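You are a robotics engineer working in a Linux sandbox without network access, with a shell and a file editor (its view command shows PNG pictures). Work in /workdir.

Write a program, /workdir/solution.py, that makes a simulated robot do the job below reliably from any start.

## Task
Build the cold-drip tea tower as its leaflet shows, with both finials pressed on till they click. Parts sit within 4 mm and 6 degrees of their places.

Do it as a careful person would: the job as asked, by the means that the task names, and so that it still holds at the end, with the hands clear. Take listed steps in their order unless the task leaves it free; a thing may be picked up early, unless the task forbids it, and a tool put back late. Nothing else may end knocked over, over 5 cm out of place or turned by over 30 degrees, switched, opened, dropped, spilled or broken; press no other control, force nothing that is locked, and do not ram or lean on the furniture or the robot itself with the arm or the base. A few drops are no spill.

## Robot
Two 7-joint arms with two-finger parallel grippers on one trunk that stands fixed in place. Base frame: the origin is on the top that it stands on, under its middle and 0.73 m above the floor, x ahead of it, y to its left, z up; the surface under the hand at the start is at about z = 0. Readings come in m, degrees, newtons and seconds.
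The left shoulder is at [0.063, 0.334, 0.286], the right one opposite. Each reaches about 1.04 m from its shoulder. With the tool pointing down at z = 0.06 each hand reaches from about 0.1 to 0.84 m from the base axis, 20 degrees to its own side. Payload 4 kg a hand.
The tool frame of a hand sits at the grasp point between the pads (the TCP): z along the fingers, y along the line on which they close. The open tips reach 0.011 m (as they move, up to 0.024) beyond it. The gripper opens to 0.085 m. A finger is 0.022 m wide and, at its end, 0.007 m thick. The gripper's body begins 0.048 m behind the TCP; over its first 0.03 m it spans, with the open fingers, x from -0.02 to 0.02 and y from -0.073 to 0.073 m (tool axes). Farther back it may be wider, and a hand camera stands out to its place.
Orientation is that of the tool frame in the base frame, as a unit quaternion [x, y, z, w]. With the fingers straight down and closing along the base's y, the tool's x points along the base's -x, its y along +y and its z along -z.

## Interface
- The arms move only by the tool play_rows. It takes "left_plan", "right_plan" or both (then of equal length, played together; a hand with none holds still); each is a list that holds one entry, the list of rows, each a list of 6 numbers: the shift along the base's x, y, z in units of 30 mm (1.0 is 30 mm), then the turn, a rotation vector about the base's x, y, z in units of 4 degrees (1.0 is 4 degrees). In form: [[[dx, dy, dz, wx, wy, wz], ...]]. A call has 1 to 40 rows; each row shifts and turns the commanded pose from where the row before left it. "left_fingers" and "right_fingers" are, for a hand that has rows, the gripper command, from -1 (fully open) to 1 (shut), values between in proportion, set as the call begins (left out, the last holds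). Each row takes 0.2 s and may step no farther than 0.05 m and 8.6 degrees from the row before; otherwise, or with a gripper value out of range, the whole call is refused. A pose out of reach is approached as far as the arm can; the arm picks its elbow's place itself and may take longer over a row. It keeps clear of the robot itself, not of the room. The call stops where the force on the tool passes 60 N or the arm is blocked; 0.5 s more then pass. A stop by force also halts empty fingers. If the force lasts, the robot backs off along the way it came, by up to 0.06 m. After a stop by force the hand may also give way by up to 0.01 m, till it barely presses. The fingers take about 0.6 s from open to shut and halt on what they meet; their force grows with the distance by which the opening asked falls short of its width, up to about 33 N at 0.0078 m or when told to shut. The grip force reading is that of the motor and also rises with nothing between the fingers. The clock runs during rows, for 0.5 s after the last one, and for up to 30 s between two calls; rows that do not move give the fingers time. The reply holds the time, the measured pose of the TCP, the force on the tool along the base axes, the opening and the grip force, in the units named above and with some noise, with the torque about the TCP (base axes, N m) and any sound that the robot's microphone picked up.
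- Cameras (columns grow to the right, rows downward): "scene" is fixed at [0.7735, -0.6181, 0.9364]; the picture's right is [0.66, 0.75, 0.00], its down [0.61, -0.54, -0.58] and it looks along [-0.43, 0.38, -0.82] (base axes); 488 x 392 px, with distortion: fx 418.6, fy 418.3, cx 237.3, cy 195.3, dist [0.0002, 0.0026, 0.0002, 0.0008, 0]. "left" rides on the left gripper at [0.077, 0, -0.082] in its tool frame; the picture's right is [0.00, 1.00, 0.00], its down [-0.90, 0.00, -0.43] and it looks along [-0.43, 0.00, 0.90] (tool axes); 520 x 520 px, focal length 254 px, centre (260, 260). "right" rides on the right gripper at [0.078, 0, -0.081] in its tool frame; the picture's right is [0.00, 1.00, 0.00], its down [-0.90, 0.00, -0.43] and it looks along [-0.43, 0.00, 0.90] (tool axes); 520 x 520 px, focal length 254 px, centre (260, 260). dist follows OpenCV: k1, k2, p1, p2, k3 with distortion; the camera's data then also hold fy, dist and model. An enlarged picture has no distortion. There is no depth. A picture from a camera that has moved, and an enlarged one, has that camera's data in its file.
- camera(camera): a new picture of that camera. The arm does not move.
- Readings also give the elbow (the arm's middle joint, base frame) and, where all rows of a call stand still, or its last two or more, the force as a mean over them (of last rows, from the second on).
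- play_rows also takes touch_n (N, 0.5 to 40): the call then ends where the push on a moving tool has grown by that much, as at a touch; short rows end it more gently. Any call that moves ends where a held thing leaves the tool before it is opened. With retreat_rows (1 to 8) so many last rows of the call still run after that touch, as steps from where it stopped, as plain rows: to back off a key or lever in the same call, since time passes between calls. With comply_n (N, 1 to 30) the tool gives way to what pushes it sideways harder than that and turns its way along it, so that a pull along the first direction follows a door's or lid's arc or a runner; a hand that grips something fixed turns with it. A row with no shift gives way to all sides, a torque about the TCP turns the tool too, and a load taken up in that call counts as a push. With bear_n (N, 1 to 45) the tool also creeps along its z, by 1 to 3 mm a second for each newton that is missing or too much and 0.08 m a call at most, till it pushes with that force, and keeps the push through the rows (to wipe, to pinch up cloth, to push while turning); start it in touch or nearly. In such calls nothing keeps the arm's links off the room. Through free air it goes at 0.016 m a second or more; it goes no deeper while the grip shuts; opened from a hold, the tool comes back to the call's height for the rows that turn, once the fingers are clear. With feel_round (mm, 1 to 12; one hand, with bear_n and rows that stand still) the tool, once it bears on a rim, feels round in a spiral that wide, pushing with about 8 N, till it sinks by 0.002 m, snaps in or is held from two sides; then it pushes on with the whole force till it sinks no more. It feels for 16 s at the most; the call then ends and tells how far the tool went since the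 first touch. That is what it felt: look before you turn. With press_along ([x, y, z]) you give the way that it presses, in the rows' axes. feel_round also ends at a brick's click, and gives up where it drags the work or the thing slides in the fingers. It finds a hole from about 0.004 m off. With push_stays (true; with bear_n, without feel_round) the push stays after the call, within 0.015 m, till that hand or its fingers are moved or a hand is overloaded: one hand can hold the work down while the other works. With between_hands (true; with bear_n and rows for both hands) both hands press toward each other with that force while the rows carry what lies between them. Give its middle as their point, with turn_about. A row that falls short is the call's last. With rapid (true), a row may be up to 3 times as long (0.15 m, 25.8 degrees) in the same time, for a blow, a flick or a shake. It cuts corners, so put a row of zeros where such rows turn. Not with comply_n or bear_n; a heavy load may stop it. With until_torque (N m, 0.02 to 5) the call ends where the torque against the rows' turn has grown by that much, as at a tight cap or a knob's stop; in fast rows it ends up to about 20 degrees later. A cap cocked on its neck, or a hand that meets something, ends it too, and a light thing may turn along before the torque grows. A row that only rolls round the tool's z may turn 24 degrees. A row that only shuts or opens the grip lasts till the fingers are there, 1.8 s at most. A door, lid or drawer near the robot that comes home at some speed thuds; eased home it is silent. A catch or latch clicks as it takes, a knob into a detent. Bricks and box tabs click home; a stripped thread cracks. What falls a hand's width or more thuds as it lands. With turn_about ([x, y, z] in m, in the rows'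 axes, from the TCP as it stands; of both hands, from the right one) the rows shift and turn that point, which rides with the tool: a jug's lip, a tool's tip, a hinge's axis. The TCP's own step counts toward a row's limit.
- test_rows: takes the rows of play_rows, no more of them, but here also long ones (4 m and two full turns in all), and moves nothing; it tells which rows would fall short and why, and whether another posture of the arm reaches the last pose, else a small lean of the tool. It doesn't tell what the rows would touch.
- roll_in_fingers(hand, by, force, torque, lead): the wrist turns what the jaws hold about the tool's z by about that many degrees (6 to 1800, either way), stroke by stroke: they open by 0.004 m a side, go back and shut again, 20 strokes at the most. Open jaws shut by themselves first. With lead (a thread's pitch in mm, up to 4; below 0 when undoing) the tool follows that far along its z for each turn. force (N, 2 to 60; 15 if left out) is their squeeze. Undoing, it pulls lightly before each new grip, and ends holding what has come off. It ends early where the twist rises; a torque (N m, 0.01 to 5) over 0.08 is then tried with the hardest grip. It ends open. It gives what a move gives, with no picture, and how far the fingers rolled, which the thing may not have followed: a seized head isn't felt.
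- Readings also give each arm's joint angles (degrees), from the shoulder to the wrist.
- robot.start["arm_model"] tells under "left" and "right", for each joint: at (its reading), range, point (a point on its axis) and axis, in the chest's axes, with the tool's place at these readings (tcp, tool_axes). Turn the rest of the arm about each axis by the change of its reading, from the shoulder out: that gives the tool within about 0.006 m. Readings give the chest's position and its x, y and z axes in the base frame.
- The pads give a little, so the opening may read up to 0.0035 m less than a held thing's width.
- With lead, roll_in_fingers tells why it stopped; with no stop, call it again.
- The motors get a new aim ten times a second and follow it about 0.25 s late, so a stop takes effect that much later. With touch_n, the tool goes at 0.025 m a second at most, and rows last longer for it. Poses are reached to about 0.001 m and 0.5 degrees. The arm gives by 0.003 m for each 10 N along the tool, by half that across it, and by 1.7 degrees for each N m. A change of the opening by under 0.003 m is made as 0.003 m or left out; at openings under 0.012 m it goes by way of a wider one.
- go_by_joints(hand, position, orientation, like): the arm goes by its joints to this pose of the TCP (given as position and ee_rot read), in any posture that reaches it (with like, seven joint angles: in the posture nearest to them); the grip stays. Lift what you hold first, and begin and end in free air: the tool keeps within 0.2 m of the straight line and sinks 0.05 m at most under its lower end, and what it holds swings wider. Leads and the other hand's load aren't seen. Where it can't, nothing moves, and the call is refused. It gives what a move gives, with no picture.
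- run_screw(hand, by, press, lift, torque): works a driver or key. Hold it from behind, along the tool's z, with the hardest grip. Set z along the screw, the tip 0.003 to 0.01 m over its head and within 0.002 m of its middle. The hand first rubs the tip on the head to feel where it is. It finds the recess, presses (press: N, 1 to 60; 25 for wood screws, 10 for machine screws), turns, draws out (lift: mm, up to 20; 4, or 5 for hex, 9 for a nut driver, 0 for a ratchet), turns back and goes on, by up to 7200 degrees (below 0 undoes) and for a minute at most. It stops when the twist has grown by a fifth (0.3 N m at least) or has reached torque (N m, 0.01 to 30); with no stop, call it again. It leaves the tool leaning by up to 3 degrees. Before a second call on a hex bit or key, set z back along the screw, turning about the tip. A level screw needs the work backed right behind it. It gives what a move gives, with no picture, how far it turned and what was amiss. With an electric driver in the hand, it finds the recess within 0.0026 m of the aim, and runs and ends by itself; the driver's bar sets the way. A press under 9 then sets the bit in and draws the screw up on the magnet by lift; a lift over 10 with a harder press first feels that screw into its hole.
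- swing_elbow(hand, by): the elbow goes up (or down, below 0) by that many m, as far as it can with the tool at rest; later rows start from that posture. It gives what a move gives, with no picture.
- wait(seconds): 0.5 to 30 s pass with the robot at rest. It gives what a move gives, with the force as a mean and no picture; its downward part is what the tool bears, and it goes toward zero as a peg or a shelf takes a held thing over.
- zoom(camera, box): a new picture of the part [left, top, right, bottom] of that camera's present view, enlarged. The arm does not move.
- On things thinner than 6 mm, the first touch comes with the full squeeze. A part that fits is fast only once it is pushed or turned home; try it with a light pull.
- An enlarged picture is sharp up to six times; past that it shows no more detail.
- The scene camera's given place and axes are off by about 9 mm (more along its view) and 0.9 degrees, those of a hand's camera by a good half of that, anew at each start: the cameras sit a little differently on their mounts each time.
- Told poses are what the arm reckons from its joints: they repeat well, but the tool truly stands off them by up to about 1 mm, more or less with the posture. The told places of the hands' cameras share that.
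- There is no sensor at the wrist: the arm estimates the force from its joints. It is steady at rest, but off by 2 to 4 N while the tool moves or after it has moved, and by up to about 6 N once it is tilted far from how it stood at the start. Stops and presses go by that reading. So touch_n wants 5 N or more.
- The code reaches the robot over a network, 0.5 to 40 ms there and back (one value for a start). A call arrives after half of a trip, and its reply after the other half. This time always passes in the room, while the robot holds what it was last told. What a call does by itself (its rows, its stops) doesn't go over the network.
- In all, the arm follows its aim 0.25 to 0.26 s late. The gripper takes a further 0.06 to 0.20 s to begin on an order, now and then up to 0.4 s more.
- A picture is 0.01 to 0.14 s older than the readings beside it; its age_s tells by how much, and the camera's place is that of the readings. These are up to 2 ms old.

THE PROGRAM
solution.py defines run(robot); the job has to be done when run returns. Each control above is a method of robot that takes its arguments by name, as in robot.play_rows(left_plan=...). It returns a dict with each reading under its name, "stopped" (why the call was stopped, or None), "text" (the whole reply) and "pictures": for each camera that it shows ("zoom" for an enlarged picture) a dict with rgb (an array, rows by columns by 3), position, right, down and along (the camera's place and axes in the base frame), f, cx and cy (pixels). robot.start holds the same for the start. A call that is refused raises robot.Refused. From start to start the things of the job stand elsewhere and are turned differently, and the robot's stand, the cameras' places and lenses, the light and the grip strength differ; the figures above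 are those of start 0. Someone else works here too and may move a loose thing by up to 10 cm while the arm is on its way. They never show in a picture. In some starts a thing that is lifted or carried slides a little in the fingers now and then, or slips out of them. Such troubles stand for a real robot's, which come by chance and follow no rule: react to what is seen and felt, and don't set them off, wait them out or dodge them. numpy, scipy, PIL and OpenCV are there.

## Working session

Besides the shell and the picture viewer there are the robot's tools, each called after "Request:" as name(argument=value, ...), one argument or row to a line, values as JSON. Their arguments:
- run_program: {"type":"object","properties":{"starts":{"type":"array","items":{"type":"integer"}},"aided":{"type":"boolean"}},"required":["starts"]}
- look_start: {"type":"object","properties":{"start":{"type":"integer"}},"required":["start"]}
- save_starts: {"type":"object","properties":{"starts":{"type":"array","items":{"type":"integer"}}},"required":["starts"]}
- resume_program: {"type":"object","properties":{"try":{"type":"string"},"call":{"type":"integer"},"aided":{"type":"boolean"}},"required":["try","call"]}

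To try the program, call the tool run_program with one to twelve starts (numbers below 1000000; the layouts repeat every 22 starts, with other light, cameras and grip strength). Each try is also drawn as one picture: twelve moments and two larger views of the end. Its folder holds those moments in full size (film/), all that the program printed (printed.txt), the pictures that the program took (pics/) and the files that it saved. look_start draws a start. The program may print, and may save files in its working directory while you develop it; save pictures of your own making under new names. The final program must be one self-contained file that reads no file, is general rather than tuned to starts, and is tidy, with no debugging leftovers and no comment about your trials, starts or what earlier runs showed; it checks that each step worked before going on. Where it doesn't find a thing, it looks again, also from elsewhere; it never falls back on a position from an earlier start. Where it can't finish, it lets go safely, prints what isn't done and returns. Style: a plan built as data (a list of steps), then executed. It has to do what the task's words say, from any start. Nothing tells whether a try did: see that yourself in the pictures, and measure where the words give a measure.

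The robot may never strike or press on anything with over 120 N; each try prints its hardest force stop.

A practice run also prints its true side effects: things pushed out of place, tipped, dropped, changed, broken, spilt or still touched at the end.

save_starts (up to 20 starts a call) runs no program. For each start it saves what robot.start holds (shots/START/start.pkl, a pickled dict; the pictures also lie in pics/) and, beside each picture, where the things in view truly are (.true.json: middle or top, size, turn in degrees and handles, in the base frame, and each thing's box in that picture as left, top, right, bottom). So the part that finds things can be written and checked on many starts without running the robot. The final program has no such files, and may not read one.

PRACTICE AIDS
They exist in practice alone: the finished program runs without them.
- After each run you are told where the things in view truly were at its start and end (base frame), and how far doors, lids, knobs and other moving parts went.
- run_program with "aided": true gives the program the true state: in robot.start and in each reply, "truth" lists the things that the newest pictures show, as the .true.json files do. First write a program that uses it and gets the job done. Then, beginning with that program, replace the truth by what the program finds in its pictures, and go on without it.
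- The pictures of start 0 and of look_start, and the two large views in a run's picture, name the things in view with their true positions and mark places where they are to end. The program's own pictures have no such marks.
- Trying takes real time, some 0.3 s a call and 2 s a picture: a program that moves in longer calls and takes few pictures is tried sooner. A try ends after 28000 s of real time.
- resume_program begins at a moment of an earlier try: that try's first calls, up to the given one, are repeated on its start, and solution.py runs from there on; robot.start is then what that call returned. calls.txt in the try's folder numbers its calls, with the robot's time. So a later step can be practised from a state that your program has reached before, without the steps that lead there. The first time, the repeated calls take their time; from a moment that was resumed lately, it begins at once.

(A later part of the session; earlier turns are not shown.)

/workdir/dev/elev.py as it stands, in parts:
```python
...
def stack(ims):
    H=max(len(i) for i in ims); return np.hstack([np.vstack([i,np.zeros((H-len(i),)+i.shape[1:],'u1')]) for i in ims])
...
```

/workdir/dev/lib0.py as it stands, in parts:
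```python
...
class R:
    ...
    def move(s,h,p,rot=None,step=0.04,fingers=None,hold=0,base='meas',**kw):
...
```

View /workdir/dev/a.png

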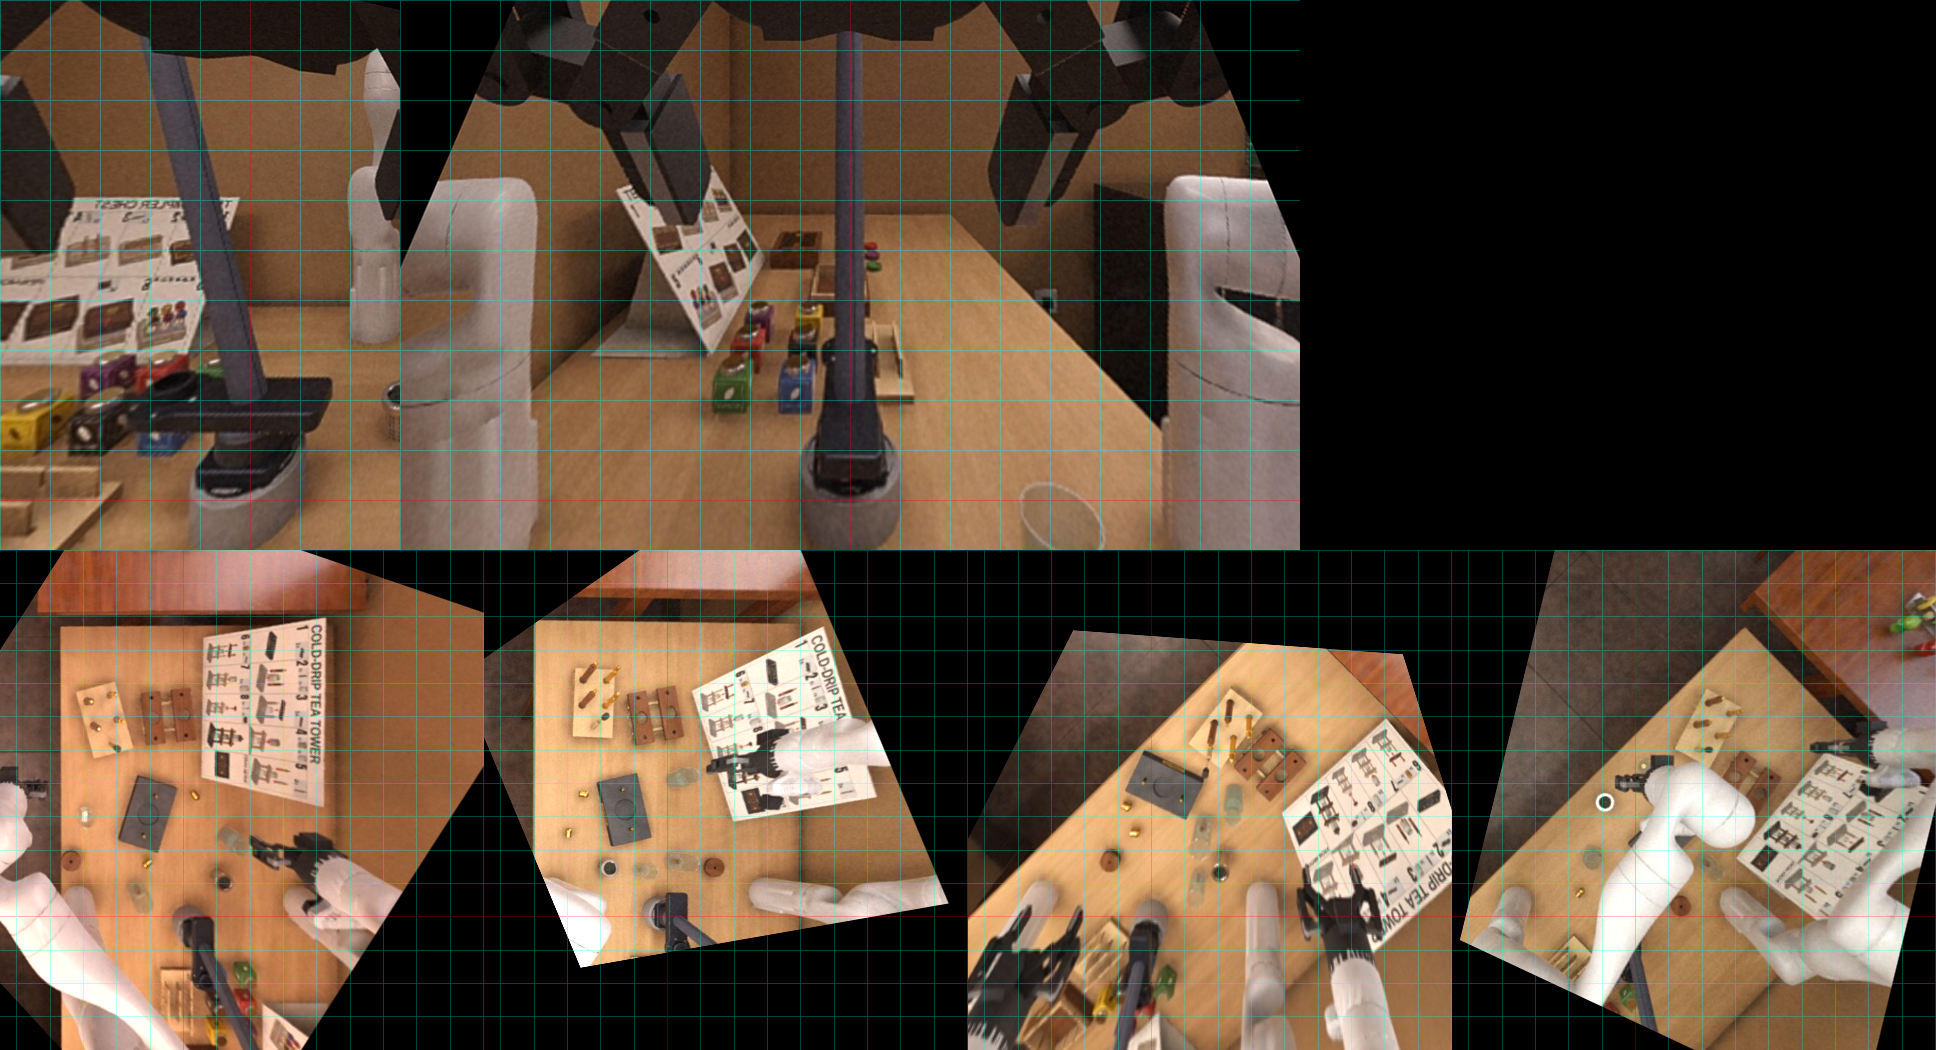

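```bash
mkdir -p /workdir/dev/src; cd /workdir/dev/src; cat > 10_head.py <<'E'
"""Build the cold-drip tea tower with two arms and their hand cameras.

The job is the list PLAN, which follows the leaflet. Every part is found in the
hand cameras' pictures, picked by whichever hand suits it, measured in the
fingers, lowered onto its seat by feel and then checked by eye.

Lengths are in millimetres and angles in degrees. A frame is a 4 x 4 matrix in the
base frame. A hand pose is [x, y, z, heading, tilt]: the fingers close along a level
line, the hand's camera lies towards the heading, and a positive tilt leans the
wrist that way.
"""
import itertools
from dataclasses import dataclass, field

import cv2
import numpy as np
from scipy.optimize import least_squares
from scipy.spatial.transform import Rotation


class Setback(Exception):
    """A move or a check did not go as it should."""


# ---------------------------------------------------------------- geometry

UP = np.array([0.0, 0.0, 1.0])


def wrap(angle):
    return (angle + 180) % 360 - 180


def level(heading):
    """The level unit vectors with these headings."""
    a = np.radians(heading)
    return np.stack([np.cos(a), np.sin(a), np.zeros_like(a)], -1)


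def heading_of(vector):
    return np.degrees(np.arctan2(vector[..., 1], vector[..., 0]))


def unit(vector):
    return vector / np.maximum(np.linalg.norm(vector, axis=-1, keepdims=True), 1e-9)


def frame_at(origin, heading=0.0, lean=0.0):
    """A frame whose x axis has this heading and whose z axis leans towards it."""
    frame = np.eye(4)
    frame[:3, :3] = Rotation.from_euler("ZY", [heading, lean], degrees=True).as_matrix()
    frame[:3, 3] = origin
    return frame


def placed(frame, points):
    return np.asarray(points, float) @ frame[:3, :3].T + frame[:3, 3]


def nudged(frame, change):
    """The frame after a shift along its own axes and a turn about them."""
    step = np.eye(4)
    step[:3, :3] = Rotation.from_rotvec(change[3:], degrees=True).as_matrix()
    step[:3, 3] = change[:3]
    return frame @ step


def angle_between(a, b):
    return np.degrees(np.arccos(np.clip(np.dot(a, b), -1, 1)))


def circle(radius, z, x=0.0, count=24):
    return level(np.arange(count) * 360 / count) * radius + [x, 0, z]


@dataclass
class Block:
    """A prism about the origin of its frame, with rounded upright edges."""
    frame: np.ndarray
    half: tuple
    rounding: float = 0.0

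    def distance(self, points):
        local = np.abs((points - self.frame[:3, 3]) @ self.frame[:3, :3])
        x, y, z = np.moveaxis(local - self.half + [self.rounding, self.rounding, 0], -1, 0)
        side = np.hypot(np.maximum(x, 0), np.maximum(y, 0)) + np.minimum(np.maximum(x, y), 0)
        side -= self.rounding
        return np.hypot(np.maximum(side, 0), np.maximum(z, 0)) + np.minimum(np.maximum(side, z), 0)


def rod(a, b, radius):
    """The block of a round rod from a to b."""
    a, b = np.array(a, float), np.array(b, float)
    frame = frame_at((a + b) / 2, heading_of(b - a), angle_between(unit(b - a), UP))
    return Block(frame, (radius, radius, np.linalg.norm(b - a) / 2), radius)

E
cat > 20_parts.py <<'E'

# ---------------------------------------------------------------- the parts and the plan

@dataclass(frozen=True)
class Kind:
    """The shape of a part about its foot, and how it is gripped and seated."""
    name: str
    tint: str                 # the look of its material
    profile: tuple = ()       # outline of a round part from the foot up: (radius, z)
    slab: tuple = ()          # half length, half width and height of a flat part
    rings: tuple = ()         # further circles that show: (radius, z, x)
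    pegs: tuple = ()          # upright pegs: (radius, z of the top, x)
    width: float = 0          # between the fingers
    grip_low: float = 0       # the lowest z that the fingers may reach
    grip_lying: float = 0     # the z at which it is gripped when it lies on its side
    plunge: float = 0         # how far it sinks after it has met its seat
    count: int = 1

    @property
    def height(self):
        return max([z for _, z in self.profile] + [z for _, z, _ in self.pegs] + list(self.slab[2:]))

    @property
    def radius(self):
        return np.hypot(*self.slab[:2]) if self.slab else max(r for r, _ in self.profile)


PEG_X = 60
BASE = Kind("base", "slate", slab=(100, 60, 22), rings=((31.5, 22, 0),),
            pegs=((4.5, 40, -PEG_X), (4.5, 40, PEG_X)))
FLASK = Kind("flask", "glass", ((29, 0), (29, 50), (21, 67), (22.5, 80)), rings=((20.3, 80, 0),),
             width=58, grip_low=32, grip_lying=35, plunge=6)
WALNUT = Kind("walnut column", "walnut", ((10, 0), (10, 95), (4.5, 95), (4.5, 120), (3.4, 121)),
              width=20, grip_low=66, grip_lying=78, plunge=18, count=2)
SHELF = Kind("shelf", "walnut", slab=(78, 28, 10), rings=((20, 10, 0), (6.4, 10, -PEG_X), (6.4, 10, PEG_X)),
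             width=56, grip_low=-4, plunge=26, count=2)
BREW = Kind("brew glass", "glass", ((18, 0), (18, 14), (25, 14), (25, 64)),
            rings=((22.5, 64, 0), (6, 19, 0)), width=50, grip_low=32, grip_lying=45, plunge=14)
BASKET = Kind("leaf basket", "steel", ((21, 0), (21, 38), (26, 38), (26, 47)), rings=((18, 47, 0),),
              width=52, grip_low=37, grip_lying=42, plunge=38)
BRASS = Kind("brass column", "brass", ((8, 0), (8, 85), (4.5, 85), (4.5, 105), (3.4, 106)),
             width=16, grip_low=56, grip_lying=68, plunge=16, count=2)
FINIAL = Kind("finial", "brass", ((9.5, 0), (9.5, 14), (11, 19), (9, 24.5), (3, 28)),
              width=22, grip_low=11, grip_lying=19, plunge=11, count=2)
WATER = Kind("water glass", "glass", ((18, 0), (18, 14), (29, 14), (29, 88)),
             rings=((26.5, 88, 0), (9.5, 32, 0), (7.5, 32, 0)), width=58, grip_low=55, grip_lying=60, plunge=14)
LID = Kind("lid", "walnut", ((25, 0), (25, 6), (29, 6), (29, 18)), rings=((5, 18, 0),),
           width=58, grip_low=7, plunge=6)
NEEDLE = Kind("drip needle", "slate", ((2.5, 0), (2.5, 86), (9, 86), (9, 102)),
              width=18, grip_low=87, grip_lying=94, plunge=82)
RACK = Kind("column rack", "beech", slab=(102.5, 60, 22), pegs=((8, 65, 62.5),))
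REST = Kind("shelf rest", "beech", slab=(55, 75, 16))


@dataclass(frozen=True)
class Step:
    """Seat a part at x along the base with its foot at z, or press it home there."""
    panel: int                # the leaflet's panel
    action: str
    kind: Kind
    x: float
    z: float

    def __str__(self):
        side = "" if self.x == 0 else " (first)" if self.x < 0 else " (second)"
        return f"panel {self.panel}: {self.action} the {self.kind.name}{side}"


PLAN = [
    Step(2, "seat", FLASK, 0, 16),
    Step(2, "seat", WALNUT, -PEG_X, 22),
    Step(2, "seat", WALNUT, PEG_X, 22),
    Step(3, "seat", SHELF, 0, 117),
    Step(4, "seat", BREW, 0, 113),
    Step(4, "seat", BASKET, 0, 139),
    Step(5, "seat", BRASS, -PEG_X, 127),
    Step(5, "seat", BRASS, PEG_X, 127),
    Step(6, "seat", SHELF, 0, 212),
    Step(6, "seat", FINIAL, -PEG_X, 224),
    Step(6, "press", FINIAL, -PEG_X, 222),
    Step(6, "seat", FINIAL, PEG_X, 224),
    Step(6, "press", FINIAL, PEG_X, 222),
    Step(7, "seat", WATER, 0, 208),
    Step(8, "seat", LID, 0, 290),
    Step(8, "seat", NEEDLE, 0, 226),
]


@dataclass(eq=False)
class Thing:
    kind: Kind
    frame: np.ndarray

    @property
    def foot(self):
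        return self.frame[:3, 3]

    @property
    def axis(self):
        return self.frame[:3, 2]

    @property
    def middle(self):
        return self.foot + self.axis * self.kind.height / 2

    @property
    def upright(self):
        return self.axis[2] > 0.9

    def blocks(self):
        kind, blocks = self.kind, []
        if kind.slab:
            length, width, height = kind.slab
            blocks.append(Block(self.frame @ frame_at([0, 0, height / 2]), (length, width, height / 2)))
        tiers = [(max(r0, r1), z0, z1, 0) for (r0, z0), (r1, z1) in itertools.pairwise(kind.profile) if z1 > z0]
        for radius, low, high, x in tiers + [(r, 0, top, x) for r, top, x in kind.pegs]:
            middle = self.frame @ frame_at([x, 0, (low + high) / 2])
            blocks.append(Block(middle, (radius, radius, (high - low) / 2), radius))
        return blocks


def surface_points(kind):
    """Points spread over the outside of a part, in its own frame."""
    if kind.slab:
        length, width, height = kind.slab
        return np.array(list(itertools.product(np.linspace(-length, length, 9), (-width, 0, width), (0, height))))
    return np.vstack([circle(r0 + (r1 - r0) * t, z0 + (z1 - z0) * t, count=8)
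                      for (r0, z0), (r1, z1) in itertools.pairwise(kind.profile)
                      for t in np.linspace(0, 1, 2 + int((z1 - z0) // 25))])

E
cat > 30_arm.py <<'E'

# ---------------------------------------------------------------- arms: reach and clearance

FULL_OPENING = 85
MAST = [rod([0, 0, 0], [0, 0, 55], 55), Block(frame_at([-25, 0, 85]), (100, 35, 45), 10),
        rod([0, 0, 100], [-230, 0, 1000], 35)]
JOINT_LIMITS = np.array([[-165, 165], [-35, 100], [12, 141], [-150, 150], [12, 114], [-160, 160]])


def finger_tip(opening):
    """How far the finger tips reach beyond the grasp point."""
    return np.sqrt(57.15 ** 2 - (36.8 - (FULL_OPENING - opening) / 2) ** 2) - 32.7


def hand_spheres(opening):
    """The hand as spheres (x, y, z, radius) in the tool frame."""
    tip, pad = finger_tip(opening), opening / 2
    finger = [(x, pad + 3, tip - 3, 3) for x in (-8, 0, 8)]
    finger += [(x, pad + 7, tip - back, 7) for x in (-5, 5) for back in (14, 24, 34)]
    finger += [(x, y, z, 13) for x in (-7, 7) for y, z in
               ((pad + 9, tip - 49), (pad + 20, tip - 56), (pad / 2 + 38, -68), (56, -86), (26, -63), (8, -61))]
    finger += [(62, 27, -152, 27)]
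    body = [(0, 0, z, 44) for z in range(-122, -320, -38)]
    body += [(0, 0, -92, 26), (-38, 0, -96, 20), (-38, 0, -116, 20), (85, 0, -100, 25), (55, 0, -118, 12)]
    return np.array(body + finger + [(x, -y, z, r) for x, y, z, r in finger], float)


def tool_axes(poses):
    """The tool's axes, as columns, at these hand poses."""
    ahead, tilt = level(poses[..., 3]), np.radians(poses[..., 4:5])
    x = ahead * np.cos(tilt) - UP * np.sin(tilt)
    z = -ahead * np.sin(tilt) - UP * np.cos(tilt)
    return np.stack([x, np.cross(z, x), z], -1)


def tool_frame(pose):
    frame = np.eye(4)
    frame[:3, :3], frame[:3, 3] = tool_axes(pose), pose[:3]
    return frame


def pose_with(point_in_tool, point, heading, tilt):
    """The hand pose that brings a point of the tool frame to a point of the room."""
    pose = np.array([0, 0, 0, heading, tilt], float)
    pose[:3] = point - tool_axes(pose) @ point_in_tool
    return pose


def shifted(poses, shift):
    return poses + np.append(shift, [0, 0])


def raised(poses, height):
    return shifted(poses, UP * height)


class Arm:
    """One arm: its geometry, where it stands and what it holds."""

    def __init__(self, name, start):
        self.name = name
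        model = start["arm_model"][name]
        points = 1000 * (np.array(model["point"] + [model["tcp"]]) + start["chest position"])
        self.shoulder = np.array([points[0, 0], points[0, 1], points[1, 2]])
        self.upper, self.fore, self.hand = np.linalg.norm(points[[3, 5, 7]] - points[[1, 3, 5]], axis=1)
        self.sense = -np.sign(model["axis"][0][2])    # the right arm is the left one's mirror image
        self.mount = np.zeros(6)                      # how the camera truly sits, against what is told
        self.held = None
        self.grip = None                              # the held part's frame in the tool frame
        self.read(start)

    def read(self, reply):
        self.frame = np.eye(4)
        self.frame[:3, :3] = Rotation.from_quat(reply[self.name + "_ee_rot"]).as_matrix()
        self.frame[:3, 3] = 1000 * np.array(reply[self.name + "_position"])
        self.opening = 1000 * reply[self.name + "_opening"]
        self.force = np.array(reply[self.name + "_wrist_force"])
        self.elbow = 1000 * np.array(reply[self.name + "_elbow"])
        if self.held:
            self.held.frame = self.frame @ self.grip

    @property
    def pose(self):
        heading = heading_of(self.frame[:3, 1]) + 90
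        along = self.frame[:3, 2]
        tilt = np.degrees(np.arctan2(-along @ level(heading), -along[2]))
        return np.array([*self.frame[:3, 3], heading, tilt])

    def posture(self, poses):
        """Joint angles (the third is left out: it is zero), elbow and wrist, elbow up."""
        axes = tool_axes(poses)
        wrist = poses[..., :3] - self.hand * axes[..., 2]
        reach = wrist - self.shoulder
        bearing, out = heading_of(reach), np.hypot(reach[..., 0], reach[..., 1])
        cosine = (out ** 2 + reach[..., 2] ** 2 - self.upper ** 2 - self.fore ** 2) / (2 * self.upper * self.fore)
        bend = np.arccos(np.clip(cosine, -1, 1))
        lift = np.arctan2(out, reach[..., 2]) - np.arctan2(self.fore * np.sin(bend),
                                                           self.upper + self.fore * np.cos(bend))
        ahead = level(bearing)
        elbow = self.shoulder + self.upper * (ahead * np.sin(lift)[..., None] + UP * np.cos(lift)[..., None])
        along, side = unit(wrist - elbow), np.cross(UP, ahead)
        turn = np.stack([np.cross(side, along), side, along], -2) @ axes
        angles = np.degrees([lift, bend, np.arctan2(turn[..., 1, 2], turn[..., 0, 2]),
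                             np.arccos(np.clip(turn[..., 2, 2], -1, 1)),
                             np.arctan2(-turn[..., 2, 1], turn[..., 2, 0])])
        return np.stack([-bearing, *angles], -1), elbow, wrist

    def joint_angles(self, pose):
        angles = self.posture(pose)[0]
        return np.insert(angles * [self.sense, 1, 1, self.sense, 1, self.sense], 2, 0)

    def joint_room(self, poses):
        """How far the tightest joint stays from its limit."""
        angles = self.posture(poses)[0]
        return np.minimum(angles - JOINT_LIMITS[:, 0], JOINT_LIMITS[:, 1] - angles).min(-1)

    def clearance(self, poses, opening, blocks, load=None):
        """The least gap between the arm, with points of a load, and the blocks, per pose."""
        spheres = hand_spheres(opening)
        if load is not None:
            spheres = np.vstack([spheres, np.column_stack([load, np.zeros(len(load))])])
        _, elbow, wrist = self.posture(poses)
        links = [wrist + (elbow - wrist) * t for t in np.linspace(0, 1, 6)]
        links += [elbow + (self.shoulder - elbow) * t for t in (0.15, 0.3, 0.45)]
        points = np.concatenate([poses[:, None, :3] + spheres[:, :3] @ tool_axes(poses).transpose(0, 2, 1),
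                                 np.stack(links, 1)], 1)
        radii = np.append(spheres[:, 3], np.full(len(links), 52))
        gap = np.full(len(poses), 60.0)
        for block in blocks:
            near = block.distance(poses[:, :3]) < 900 if max(block.half) > 110 else \
                block.distance(points[:, ::4]).min(1) < 130
            if near.any():
                gap[near] = np.minimum(gap[near], (block.distance(points[near]) - radii).min(1))
        return gap

    def pedestal(self):
        x, y, z = self.shoulder
        return [rod([x, y, 0], [x, y, z + 50], 58), rod([x, y, z - 110], [x, y, z + 65], 85)]

    def blocks(self, pose):
        """This arm at a pose, as an obstacle for the other one."""
        _, elbow, wrist = self.posture(pose)
        frame = tool_frame(pose)
        return [rod(self.shoulder, elbow + 60 * unit(elbow - self.shoulder), 90),
                rod(elbow, wrist + 50 * unit(wrist - elbow), 90),
                Block(frame @ frame_at([25, 0, -150]), (115, 105, 200), 70)]

    def polar(self, pose):
        """A pose as distance and bearing from the shoulder, z, heading against the bearing, and tilt."""
        out = pose[:2] - self.shoulder[:2]
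        return np.array([np.hypot(*out), heading_of(out), pose[2], wrap(pose[3] - heading_of(out)), pose[4]])

    def from_polar(self, polar):
        polar = np.asarray(polar, float)
        place = self.shoulder[:2] + polar[..., :1] * level(polar[..., 1])[..., :2]
        return np.concatenate([place, polar[..., 2:3], polar[..., 1:2] + polar[..., 3:4], polar[..., 4:]], -1)

    def sweep(self, corners, stride=36, turn=7.5):
        """Poses, a row apart, along arcs about the shoulder through these polar corners."""
        poses = [self.from_polar(corners[:1])]
        for a, b in itertools.pairwise(corners):
            d = b - a
            length = np.linalg.norm([d[0], np.radians(d[1]) * max(a[0], b[0]), d[2]])
            rows = int(np.ceil(max(length / stride, np.hypot(d[1] + d[3], d[4]) / turn, abs(d[1]) / turn)))
            if length > 0.01 or rows > 0:
                poses.append(self.from_polar(a + d * np.arange(1, rows + 1)[:, None] / max(rows, 1)))
        return np.vstack(poses)

E
cat > 40_bench.py <<'E'

# ---------------------------------------------------------------- the bench and what stands on it

TABLE_DEPTH = 800
LEAFLET_WIDTH, LEAFLET_DEPTH, LEAFLET_HEIGHT = 420, 193, 265
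TILTS = (0, -15, 15, -30, 30, -42)


@dataclass
class Bench:
    """What is known of the table and of the things on it."""
    arms: list
    edge: np.ndarray = None       # on the table's front edge, x along it, y away from the wall
    leaflet: np.ndarray = None    # at the middle of its lower edge, x towards its back
    base: Thing = None
    holders: list = field(default_factory=list)
    loose: list = field(default_factory=list)
    built: dict = field(default_factory=dict)

    def room(self):
        """The blocks that never move."""
        blocks = MAST + [block for arm in self.arms for block in arm.pedestal()]
        if self.edge is not None:
            blocks.append(Block(self.edge @ frame_at([0, -TABLE_DEPTH - 215, 500]), (2000, 200, 1000)))
            blocks.append(Block(self.edge @ frame_at([-1000, -430, 40]), (840, 250, 40)))
        if self.leaflet is not None:
            slope = np.degrees(np.arctan2(LEAFLET_DEPTH, LEAFLET_HEIGHT))
            face = self.leaflet @ frame_at([LEAFLET_DEPTH / 2, 0, LEAFLET_HEIGHT / 2], 0, slope)
            blocks.append(Block(face @ frame_at([15, 0, 0]),
                                (20, LEAFLET_WIDTH / 2 + 4, np.hypot(LEAFLET_DEPTH, LEAFLET_HEIGHT) / 2 + 4)))
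            blocks.append(Block(self.leaflet @ frame_at([170, 0, 60]), (80, LEAFLET_WIDTH / 2, 60)))
        return blocks

    def things(self):
        return [thing for thing in [self.base, *self.holders, *self.loose, *self.built.values()] if thing]

    def park_pose(self, arm):
        """Where an idle arm waits: the left one beside the table, the right one over the leaflet."""
        along = 0 if self.edge is None else heading_of(self.edge[:3, 0])
        bearing = 80 if arm.name == "left" else along + 14
        return arm.from_polar([260, bearing, 450, 0, 0])

    def obstacles(self, arm, without=None, extra=(), parked=True):
        """All that an arm has to keep clear of, but for the table top."""
        other = next(a for a in self.arms if a is not arm)
        things = [thing for thing in [*self.things(), *extra] if thing is not without]
        return (self.room() + other.blocks(self.park_pose(other) if parked else other.pose)
                + [block for thing in things for block in thing.blocks()])

    def seat(self, step):
        return self.base.frame @ frame_at([step.x, 0, step.z])


TABLE_TOP = Block(frame_at([0, 0, -500]), (3000, 3000, 500))


# ---------------------------------------------------------------- choosing grasps and paths

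def ready_opening(kind):
    """How far the fingers open to reach round a part and to let go of it."""
    return min(FULL_OPENING, kind.width + 18)


def lift_height(thing):
    """How far over its grasp the hand is clear of a part, and the part of its holder."""
    if not thing.upright:
        return 50
    return max(thing.kind.height - thing.kind.grip_low + 22, 60)


def grasps(thing):
    """The hand poses that take hold of a part."""
    kind, tip = thing.kind, finger_tip(thing.kind.width)
    if kind.slab or not thing.upright:
        along = heading_of(thing.frame[:3, 0] if kind.slab else thing.axis)
        headings = (along, along + 180)
    else:
        headings = range(0, 360, 15)
    poses = []
    for heading, tilt in itertools.product(headings, TILTS):
        aside = np.clip(tilt / 7.5, -4, 4)
        cosine, side_drop = np.cos(np.radians(tilt)), (11 - abs(aside)) * abs(np.sin(np.radians(tilt)))
        if thing.upright:
            depth = 6
            point = thing.foot + UP * (kind.grip_low + depth * cosine + side_drop)
        else:
            point = thing.foot + thing.axis * kind.grip_lying
            depth = min((point[2] - 2 - side_drop) / cosine, 15)
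        poses.append(pose_with([aside, 0, tip - depth], point, heading, tilt))
    return np.array(poses)


def upright_tilt(grip):
    """The hand's tilt at which a part, held so, stands upright."""
    return np.degrees(np.arctan2(-grip[0, 2], -grip[2, 2]))


def placements(kind, grip, seat):
    """The hand poses that put a part, held so, upright on a seat."""
    if kind.slab:
        along = heading_of(seat[:3, 0]) + np.degrees(np.arcsin(grip[1, 0] * np.sign(grip[0, 0])))
        headings = (along, along + 180)
    else:
        headings = heading_of(seat[:3, 0]) + np.arange(0, 360, 15)
    return np.array([pose_with(grip[:3, 3], seat[:3, 3], heading, upright_tilt(grip)) for heading in headings])


def awkwardness(arm, poses, opening, rise, blocks):
    """A cost for working at each pose and up to a height over it; infinite where that can't be done."""
    column = np.stack([raised(poses, height) for height in np.linspace(0, rise, 4)], 1)
    room = arm.joint_room(column).min(1)
    cost = np.full(len(poses), np.inf)
    able = np.flatnonzero(room > 0)
    if len(able):
        gap = arm.clearance(column[able].reshape(-1, 5), opening, blocks).reshape(len(able), -1).min(1)
        gap = np.minimum(gap, arm.clearance(poses[able], opening, [TABLE_TOP]) + 8)
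        twist = np.abs(arm.posture(poses[able])[0][:, 5])
        cost[able] = np.where(gap < 2.5, np.inf, 20 / np.clip(gap, 2.5, 30) + 8 / (np.minimum(room[able], 30) + 2)
                              + (twist / 130) ** 2)
    return cost


def placement_costs(bench, arm, thing, grip, seat, extra=()):
    poses = placements(thing.kind, grip, seat)
    if abs(poses[0, 4]) > 92:
        return poses, np.full(len(poses), np.inf)
    blocks = bench.obstacles(arm, thing, extra)
    rise = max(thing.kind.plunge + 35, lift_height(Thing(thing.kind, seat)) - 10)
    return poses, awkwardness(arm, poses, ready_opening(thing.kind), rise, blocks) + (poses[:, 4] / 60) ** 2


def ways(bench, thing, seat, extra=()):
    """The ways (cost, arm, grasp) to take a part and put it on a seat, the best first."""
    found = []
    for arm in bench.arms:
        poses = grasps(thing)
        costs = awkwardness(arm, poses, ready_opening(thing.kind), lift_height(thing),
                            bench.obstacles(arm, thing, extra))
        if thing.upright:
            costs += (poses[:, 4] / 20) ** 2
        onward = {}
        for cost, pose in zip(costs, poses):
            if np.isfinite(cost):
                grip = np.linalg.inv(tool_frame(pose)) @ thing.frame
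                tilt = round(upright_tilt(grip))
                if tilt not in onward:
                    onward[tilt] = placement_costs(bench, arm, thing, grip, seat, extra)[1].min()
                found.append((cost + onward[tilt], arm, pose))
    return sorted((way for way in found if np.isfinite(way[0])), key=lambda way: way[0])


def route(arm, goal, opening, blocks):
    """Poses, a row apart, that lead the arm and its load clear of the blocks to a goal."""
    load = placed(arm.grip, surface_points(arm.held.kind)) if arm.held else None
    start, end = arm.polar(arm.pose), arm.polar(goal)
    blocks = blocks + [TABLE_TOP]
    ends = np.array([arm.pose, goal])
    gaps, rooms = arm.clearance(ends, opening, blocks, load), arm.joint_room(ends)

    def over(corner, z):
        """The corner, raised towards z as far as the arm can follow."""
        for height in np.arange(max(z, corner[2]), corner[2], -20):
            if arm.joint_room(arm.from_polar([*corner[:2], height, *corner[3:]])) > 0:
                return np.array([*corner[:2], height, *corner[3:]])
        return corner

    def candidates():
        yield [start, end]
        for z in range(int(min(start[2], end[2])) + 40, 520, 40):
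            yield [start, over(start, z), over(end, z), end]
        chance = np.random.default_rng(0)
        for _ in range(400):
            z = chance.uniform(250, 520)
            vias = [(start + (end - start) * t) * [0, 1, 0, 1, chance.uniform()]
                    + [chance.uniform(250, 600), chance.normal(0, 12), z, chance.normal(0, 30), 0]
                    for t in sorted(chance.uniform(0, 1, chance.integers(1, 3)))]
            yield [start, over(start, z * chance.uniform(0.3, 1)), *vias, over(end, z * chance.uniform(0.3, 1)), end]

    for wanted in (30, 14):
        for corners in candidates():
            fine = arm.sweep(corners, 14, 4)
            if arm.joint_room(fine).min() < min(0, rooms.min() - 1):
                continue
            away = np.linalg.norm(fine[:, None, :3] - ends[:, :3], axis=2)
            needed = np.minimum((gaps - 1.5 + 0.12 * np.maximum(away - 50, 0)).min(1), wanted)
            if (arm.clearance(fine[::3], opening, blocks, load) >= needed[::3]).all() and \
                    (arm.clearance(fine, opening, blocks, load) >= needed).all():
                legs = [arm.sweep([a, b]) for a, b in itertools.pairwise(corners) if np.abs(a - b).max() > 0.01]
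                return np.vstack(legs or [goal[None]])
    raise Setback(f"no clear path for the {arm.name} hand")

E
cat > ../layouts.py <<'E'
import json,pickle,glob,numpy as np,time
src=''.join(open(f).read() for f in sorted(glob.glob('/workdir/dev/src/[1-6]*.py')))
exec(compile(src,'src','exec'))
NAMES={'tower base':BASE,'drip flask':FLASK,'walnut column':WALNUT,'brass column':BRASS,'tower shelf':SHELF,'short brew glass':BREW,'leaf basket':BASKET,'tall water glass':WATER,'tank lid':LID,'drip needle':NEEDLE,'tower finial':FINIAL}
def thing_of(t):
    k=NAMES[t['name']]; c=np.array(t['centre'])*1000.
    f=frame_at(c,t['yaw']+180,t['tilt']) if t['tilt']>30 else frame_at(c,t['yaw'])
    f[:3,3]=c-f[:3,2]*k.height/2
    return Thing(k,f)
def truth_of(s):
    th={}
    for c in ['scene','left','right']:
        for t in json.load(open(f'/workdir/shots/{s}/pics/000_{c}.true.json'))['things']:
            th[(t['name'],tuple(t['centre']))]=t
    return list(th.values())
def holders_of(loose):
    n=[t for t in loose if t.kind is NEEDLE][0]; cols=[t for t in loose if t.kind in (WALNUT,BRASS)]
    h=heading_of(n.frame[:3,0]); c=n.foot*[1,1,0]-level(h)*62.5
    sh=[t for t in loose if t.kind is SHELF]
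    return [Thing(RACK,frame_at(c,h)),Thing(REST,frame_at((sh[0].foot+sh[1].foot)/2*[1,1,0],heading_of(sh[0].frame[:3,0])))]
def bench_of(s):
    st=pickle.load(open(f'/workdir/shots/{s}/start.pkl','rb')); b=Bench([Arm('left',st),Arm('right',st)])
    T=truth_of(s); th=[thing_of(t) for t in T if t['name'] in NAMES]
    b.base=[t for t in th if t.kind is BASE][0]; b.loose=[t for t in th if t.kind is not BASE]; b.holders=holders_of(b.loose)
    a=0 if b.holders[0].foot[1]>0 else -45
    b.edge=frame_at(level(a+90)*390,a)
    for t in T:
        if t['name']=='leaflet':
            h=t['yaw']+90; b.leaflet=frame_at(np.array(t['centre'])*[1000,1000,0]-level(h)*96.5,h)
    return b
if __name__=='__main__':
  for s in range(22):
    b=bench_of(s); out=[]; t0=time.time()
    if s==3:
        for t in truth_of(s):
            if t['name']=='column rack': print(t,b.holders[0].foot)
        for t in b.loose:
            if t.kind in (WALNUT,BRASS,NEEDLE): print(t.kind.name,placed(np.linalg.inv(b.holders[0].frame),t.foot).round(1))
    for st in PLAN:
        if st.action!='seat': continue
        c=[t for t in b.loose if t.kind is st.kind]
        if not c: out.append(st.kind.name[:4]+':?'); b.built[st]=Thing(st.kind,b.seat(st)); continue
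        w=sorted([(w[0][0],i,w[0]) for i,t in enumerate(c) for w in [ways(b,t,b.seat(st))] if w])
        i=w[0][1] if w else 0
        out.append(st.kind.name[:4]+(':%s%d/%.1f'%(w[0][2][1].name[0],w[0][2][2][4],w[0][0]) if w else ':NONE'))
        b.loose.remove(c[i]); b.built[st]=Thing(st.kind,b.seat(st))
    print(s,' '.join(out),'%.0fs'%(time.time()-t0))
E
cd /workdir; python3 dev/layouts.py
```

```text
0 flas:l30/4.9 waln:r0/2.6 waln:r0/3.1 shel:NONE brew:l0/2.1 leaf:r0/3.1 bras:r0/2.3 bras:r0/2.7 shel:NONE fini:r0/6.6 fini:l0/7.1 wate:r0/2.3 lid:l0/3.9 drip:r0/4.6 2s
1 flas:r15/2.6 waln:l0/2.5 waln:l0/2.2 shel:NONE brew:r0/2.2 leaf:l0/3.0 bras:l0/2.1 bras:l0/1.9 shel:NONE fini:l-42/6.7 fini:r0/8.1 wate:r0/2.5 lid:r15/5.0 drip:l0/4.6 2s
2 flas:r30/4.6 waln:l0/2.1 waln:l0/2.6 shel:NONE brew:l0/2.2 leaf:r0/2.9 bras:l0/2.0 bras:l0/2.2 shel:NONE fini:r-15/7.1 fini:l30/7.6 wate:l0/1.9 lid:r0/3.3 drip:l0/4.6 3s
{'name': 'column rack', 'centre': [0.583, -0.253, 0.033], 'size': [0.205, 0.12, 0.065], 'yaw': 144.0, 'tilt': 0, 'foot_top_z': [0.0, 0.065], 'box': [320, 233, 449, 330]} [ 574.56356215 -246.73657827    0.        ]
walnut column [-77.6 -35.1   6.5]
brass column [-78.   35.1   6. ]
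walnut column [ -3.2 -35.4   6.5]
brass column [-2.8 35.4  6. ]
drip needle [62.5  0.  20. ]
3 flas:r15/2.7 waln:r0/2.5 waln:r15/3.5 shel:NONE brew:l15/3.9 leaf:r0/3.4 bras:r0/2.1 bras:r0/2.7 shel:NONE fini:l0/6.4 fini:l30/6.5 wate:r30/5.3 lid:r15/4.1 drip:r0/4.7 2s
4 flas:r0/2.3 waln:r0/2.1 waln:r0/2.9 shel:NONE brew:r15/2.9 leaf:r0/3.0 bras:r0/2.0 bras:r0/2.4 shel:NONE fini:r0/6.6 fini:NONE wate:l0/1.9 lid:r0/3.2 drip:r0/4.6 2s
5 flas:r0/2.6 waln:l0/2.2 waln:l0/3.0 shel:NONE brew:l0/2.4 leaf:l0/3.3 bras:l0/2.0 bras:l0/2.3 shel:NONE fini:r0/7.8 fini:NONE wate:l0/1.9 lid:r-15/4.2 drip:l0/4.6 2s
6 flas:r15/3.2 waln:l0/2.1 waln:l0/2.4 shel:NONE brew:l0/2.3 leaf:r0/3.1 bras:l0/2.0 bras:l0/2.1 shel:NONE fini:l30/7.3 fini:NONE wate:l0/1.9 lid:l0/3.8 drip:l0/4.7 2s
7 flas:l0/2.1 waln:r0/2.1 waln:r0/1.9 shel:NONE brew:r0/2.1 leaf:l0/3.1 bras:r0/1.9 bras:r0/2.0 shel:NONE fini:r0/6.8 fini:? wate:r0/1.9 lid:l-15/3.9 drip:r0/4.7 2s
8 flas:l0/2.2 waln:l0/2.4 waln:l0/2.2 shel:NONE brew:? leaf:r0/3.0 bras:l0/2.2 bras:l0/2.1 shel:NONE fini:r-15/6.5 fini:r0/6.8 wate:l0/2.0 lid:r30/6.2 drip:l0/4.7 2s
9 flas:l0/1.9 waln:r15/3.1 waln:r0/2.1 shel:NONE brew:r0/2.4 leaf:l0/3.1 bras:r0/2.4 bras:r0/2.1 shel:NONE fini:l-15/6.4 fini:r-42/6.8 wate:l15/5.4 lid:l0/3.6 drip:r0/4.6 2s
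10 flas:r0/2.0 waln:r0/2.0 waln:r0/2.2 shel:NONE brew:l0/2.6 leaf:r0/2.9 bras:r0/2.0 bras:r0/2.1 shel:NONE fini:l0/6.5 fini:l30/6.9 wate:l0/2.4 lid:r0/3.5 drip:r0/4.7 2s
11 flas:l15/2.9 waln:r0/2.1 waln:r0/2.3 shel:NONE brew:l0/2.1 leaf:r0/3.1 bras:r0/2.0 bras:r0/2.3 shel:NONE fini:l0/6.5 fini:r0/6.6 wate:l15/3.7 lid:l-15/3.7 drip:r0/4.7 2s
12 flas:l0/1.9 waln:r0/2.6 waln:r0/2.2 shel:NONE brew:r0/2.3 leaf:r0/3.4 bras:r0/2.3 bras:r0/2.1 shel:NONE fini:l0/6.8 fini:r0/6.9 wate:r30/6.3 lid:l0/3.7 drip:r0/4.6 2s
13 flas:r0/1.8 waln:l0/2.3 waln:l0/2.2 shel:NONE brew:? leaf:r0/3.0 bras:l0/2.1 bras:l0/2.0 shel:NONE fini:r-15/7.1 fini:NONE wate:l0/2.0 lid:r15/4.4 drip:r-15/4.7 2s
14 flas:? waln:r0/2.9 waln:r0/2.5 shel:NONE brew:l15/4.8 leaf:r0/3.1 bras:r0/2.5 bras:r0/2.4 shel:NONE fini:l30/6.9 fini:r0/6.8 wate:l15/7.9 lid:r0/3.2 drip:r0/4.6 2s
15 flas:l0/1.9 waln:r0/2.1 waln:r0/2.0 shel:NONE brew:l0/2.2 leaf:l0/3.3 bras:r0/2.0 bras:r0/2.0 shel:NONE fini:r0/6.7 fini:r0/6.9 wate:l0/2.0 lid:r0/3.3 drip:l-15/4.7 3s
16 flas:r15/3.2 waln:r0/2.8 waln:r15/5.2 shel:NONE brew:l0/2.8 leaf:l0/3.4 bras:r0/2.2 bras:r15/3.0 shel:NONE fini:l0/6.7 fini:NONE wate:l15/3.8 lid:r0/3.4 drip:r0/4.7 2s
17 flas:l0/2.0 waln:l0/2.1 waln:l0/2.5 shel:NONE brew:r0/2.5 leaf:r0/2.9 bras:l0/2.0 bras:l0/2.1 shel:NONE fini:r0/6.8 fini:r30/7.3 wate:l15/3.0 lid:r15/5.0 drip:l0/4.7 3s
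18 flas:r0/2.5 waln:r0/2.6 waln:r0/2.7 shel:NONE brew:l0/2.0 leaf:l0/3.0 bras:r0/2.3 bras:r0/2.5 shel:NONE fini:l30/7.3 fini:r0/7.0 wate:l0/2.6 lid:l0/4.0 drip:r0/4.6 3s
19 flas:l0/2.0 waln:r0/2.4 waln:r0/2.3 shel:NONE brew:l0/2.1 leaf:r0/3.1 bras:r0/2.4 bras:r0/2.4 shel:NONE fini:l0/6.9 fini:NONE wate:l0/1.9 lid:r0/3.3 drip:l-15/4.7 2s
20 flas:r0/1.9 waln:l0/2.2 waln:l0/2.7 shel:NONE brew:r0/2.6 leaf:r0/3.1 bras:l0/2.0 bras:l0/2.2 shel:NONE fini:r-42/6.4 fini:r0/7.4 wate:l0/2.0 lid:l0/3.3 drip:l0/4.6 2s
21 flas:r30/6.3 waln:l15/3.5 waln:l15/3.0 shel:NONE brew:r15/3.5 leaf:r0/3.2 bras:l0/2.7 bras:l0/2.3 shel:NONE fini:r-15/6.2 fini:NONE wate:r0/2.5 lid:l0/3.2 drip:l0/4.7 2s
```

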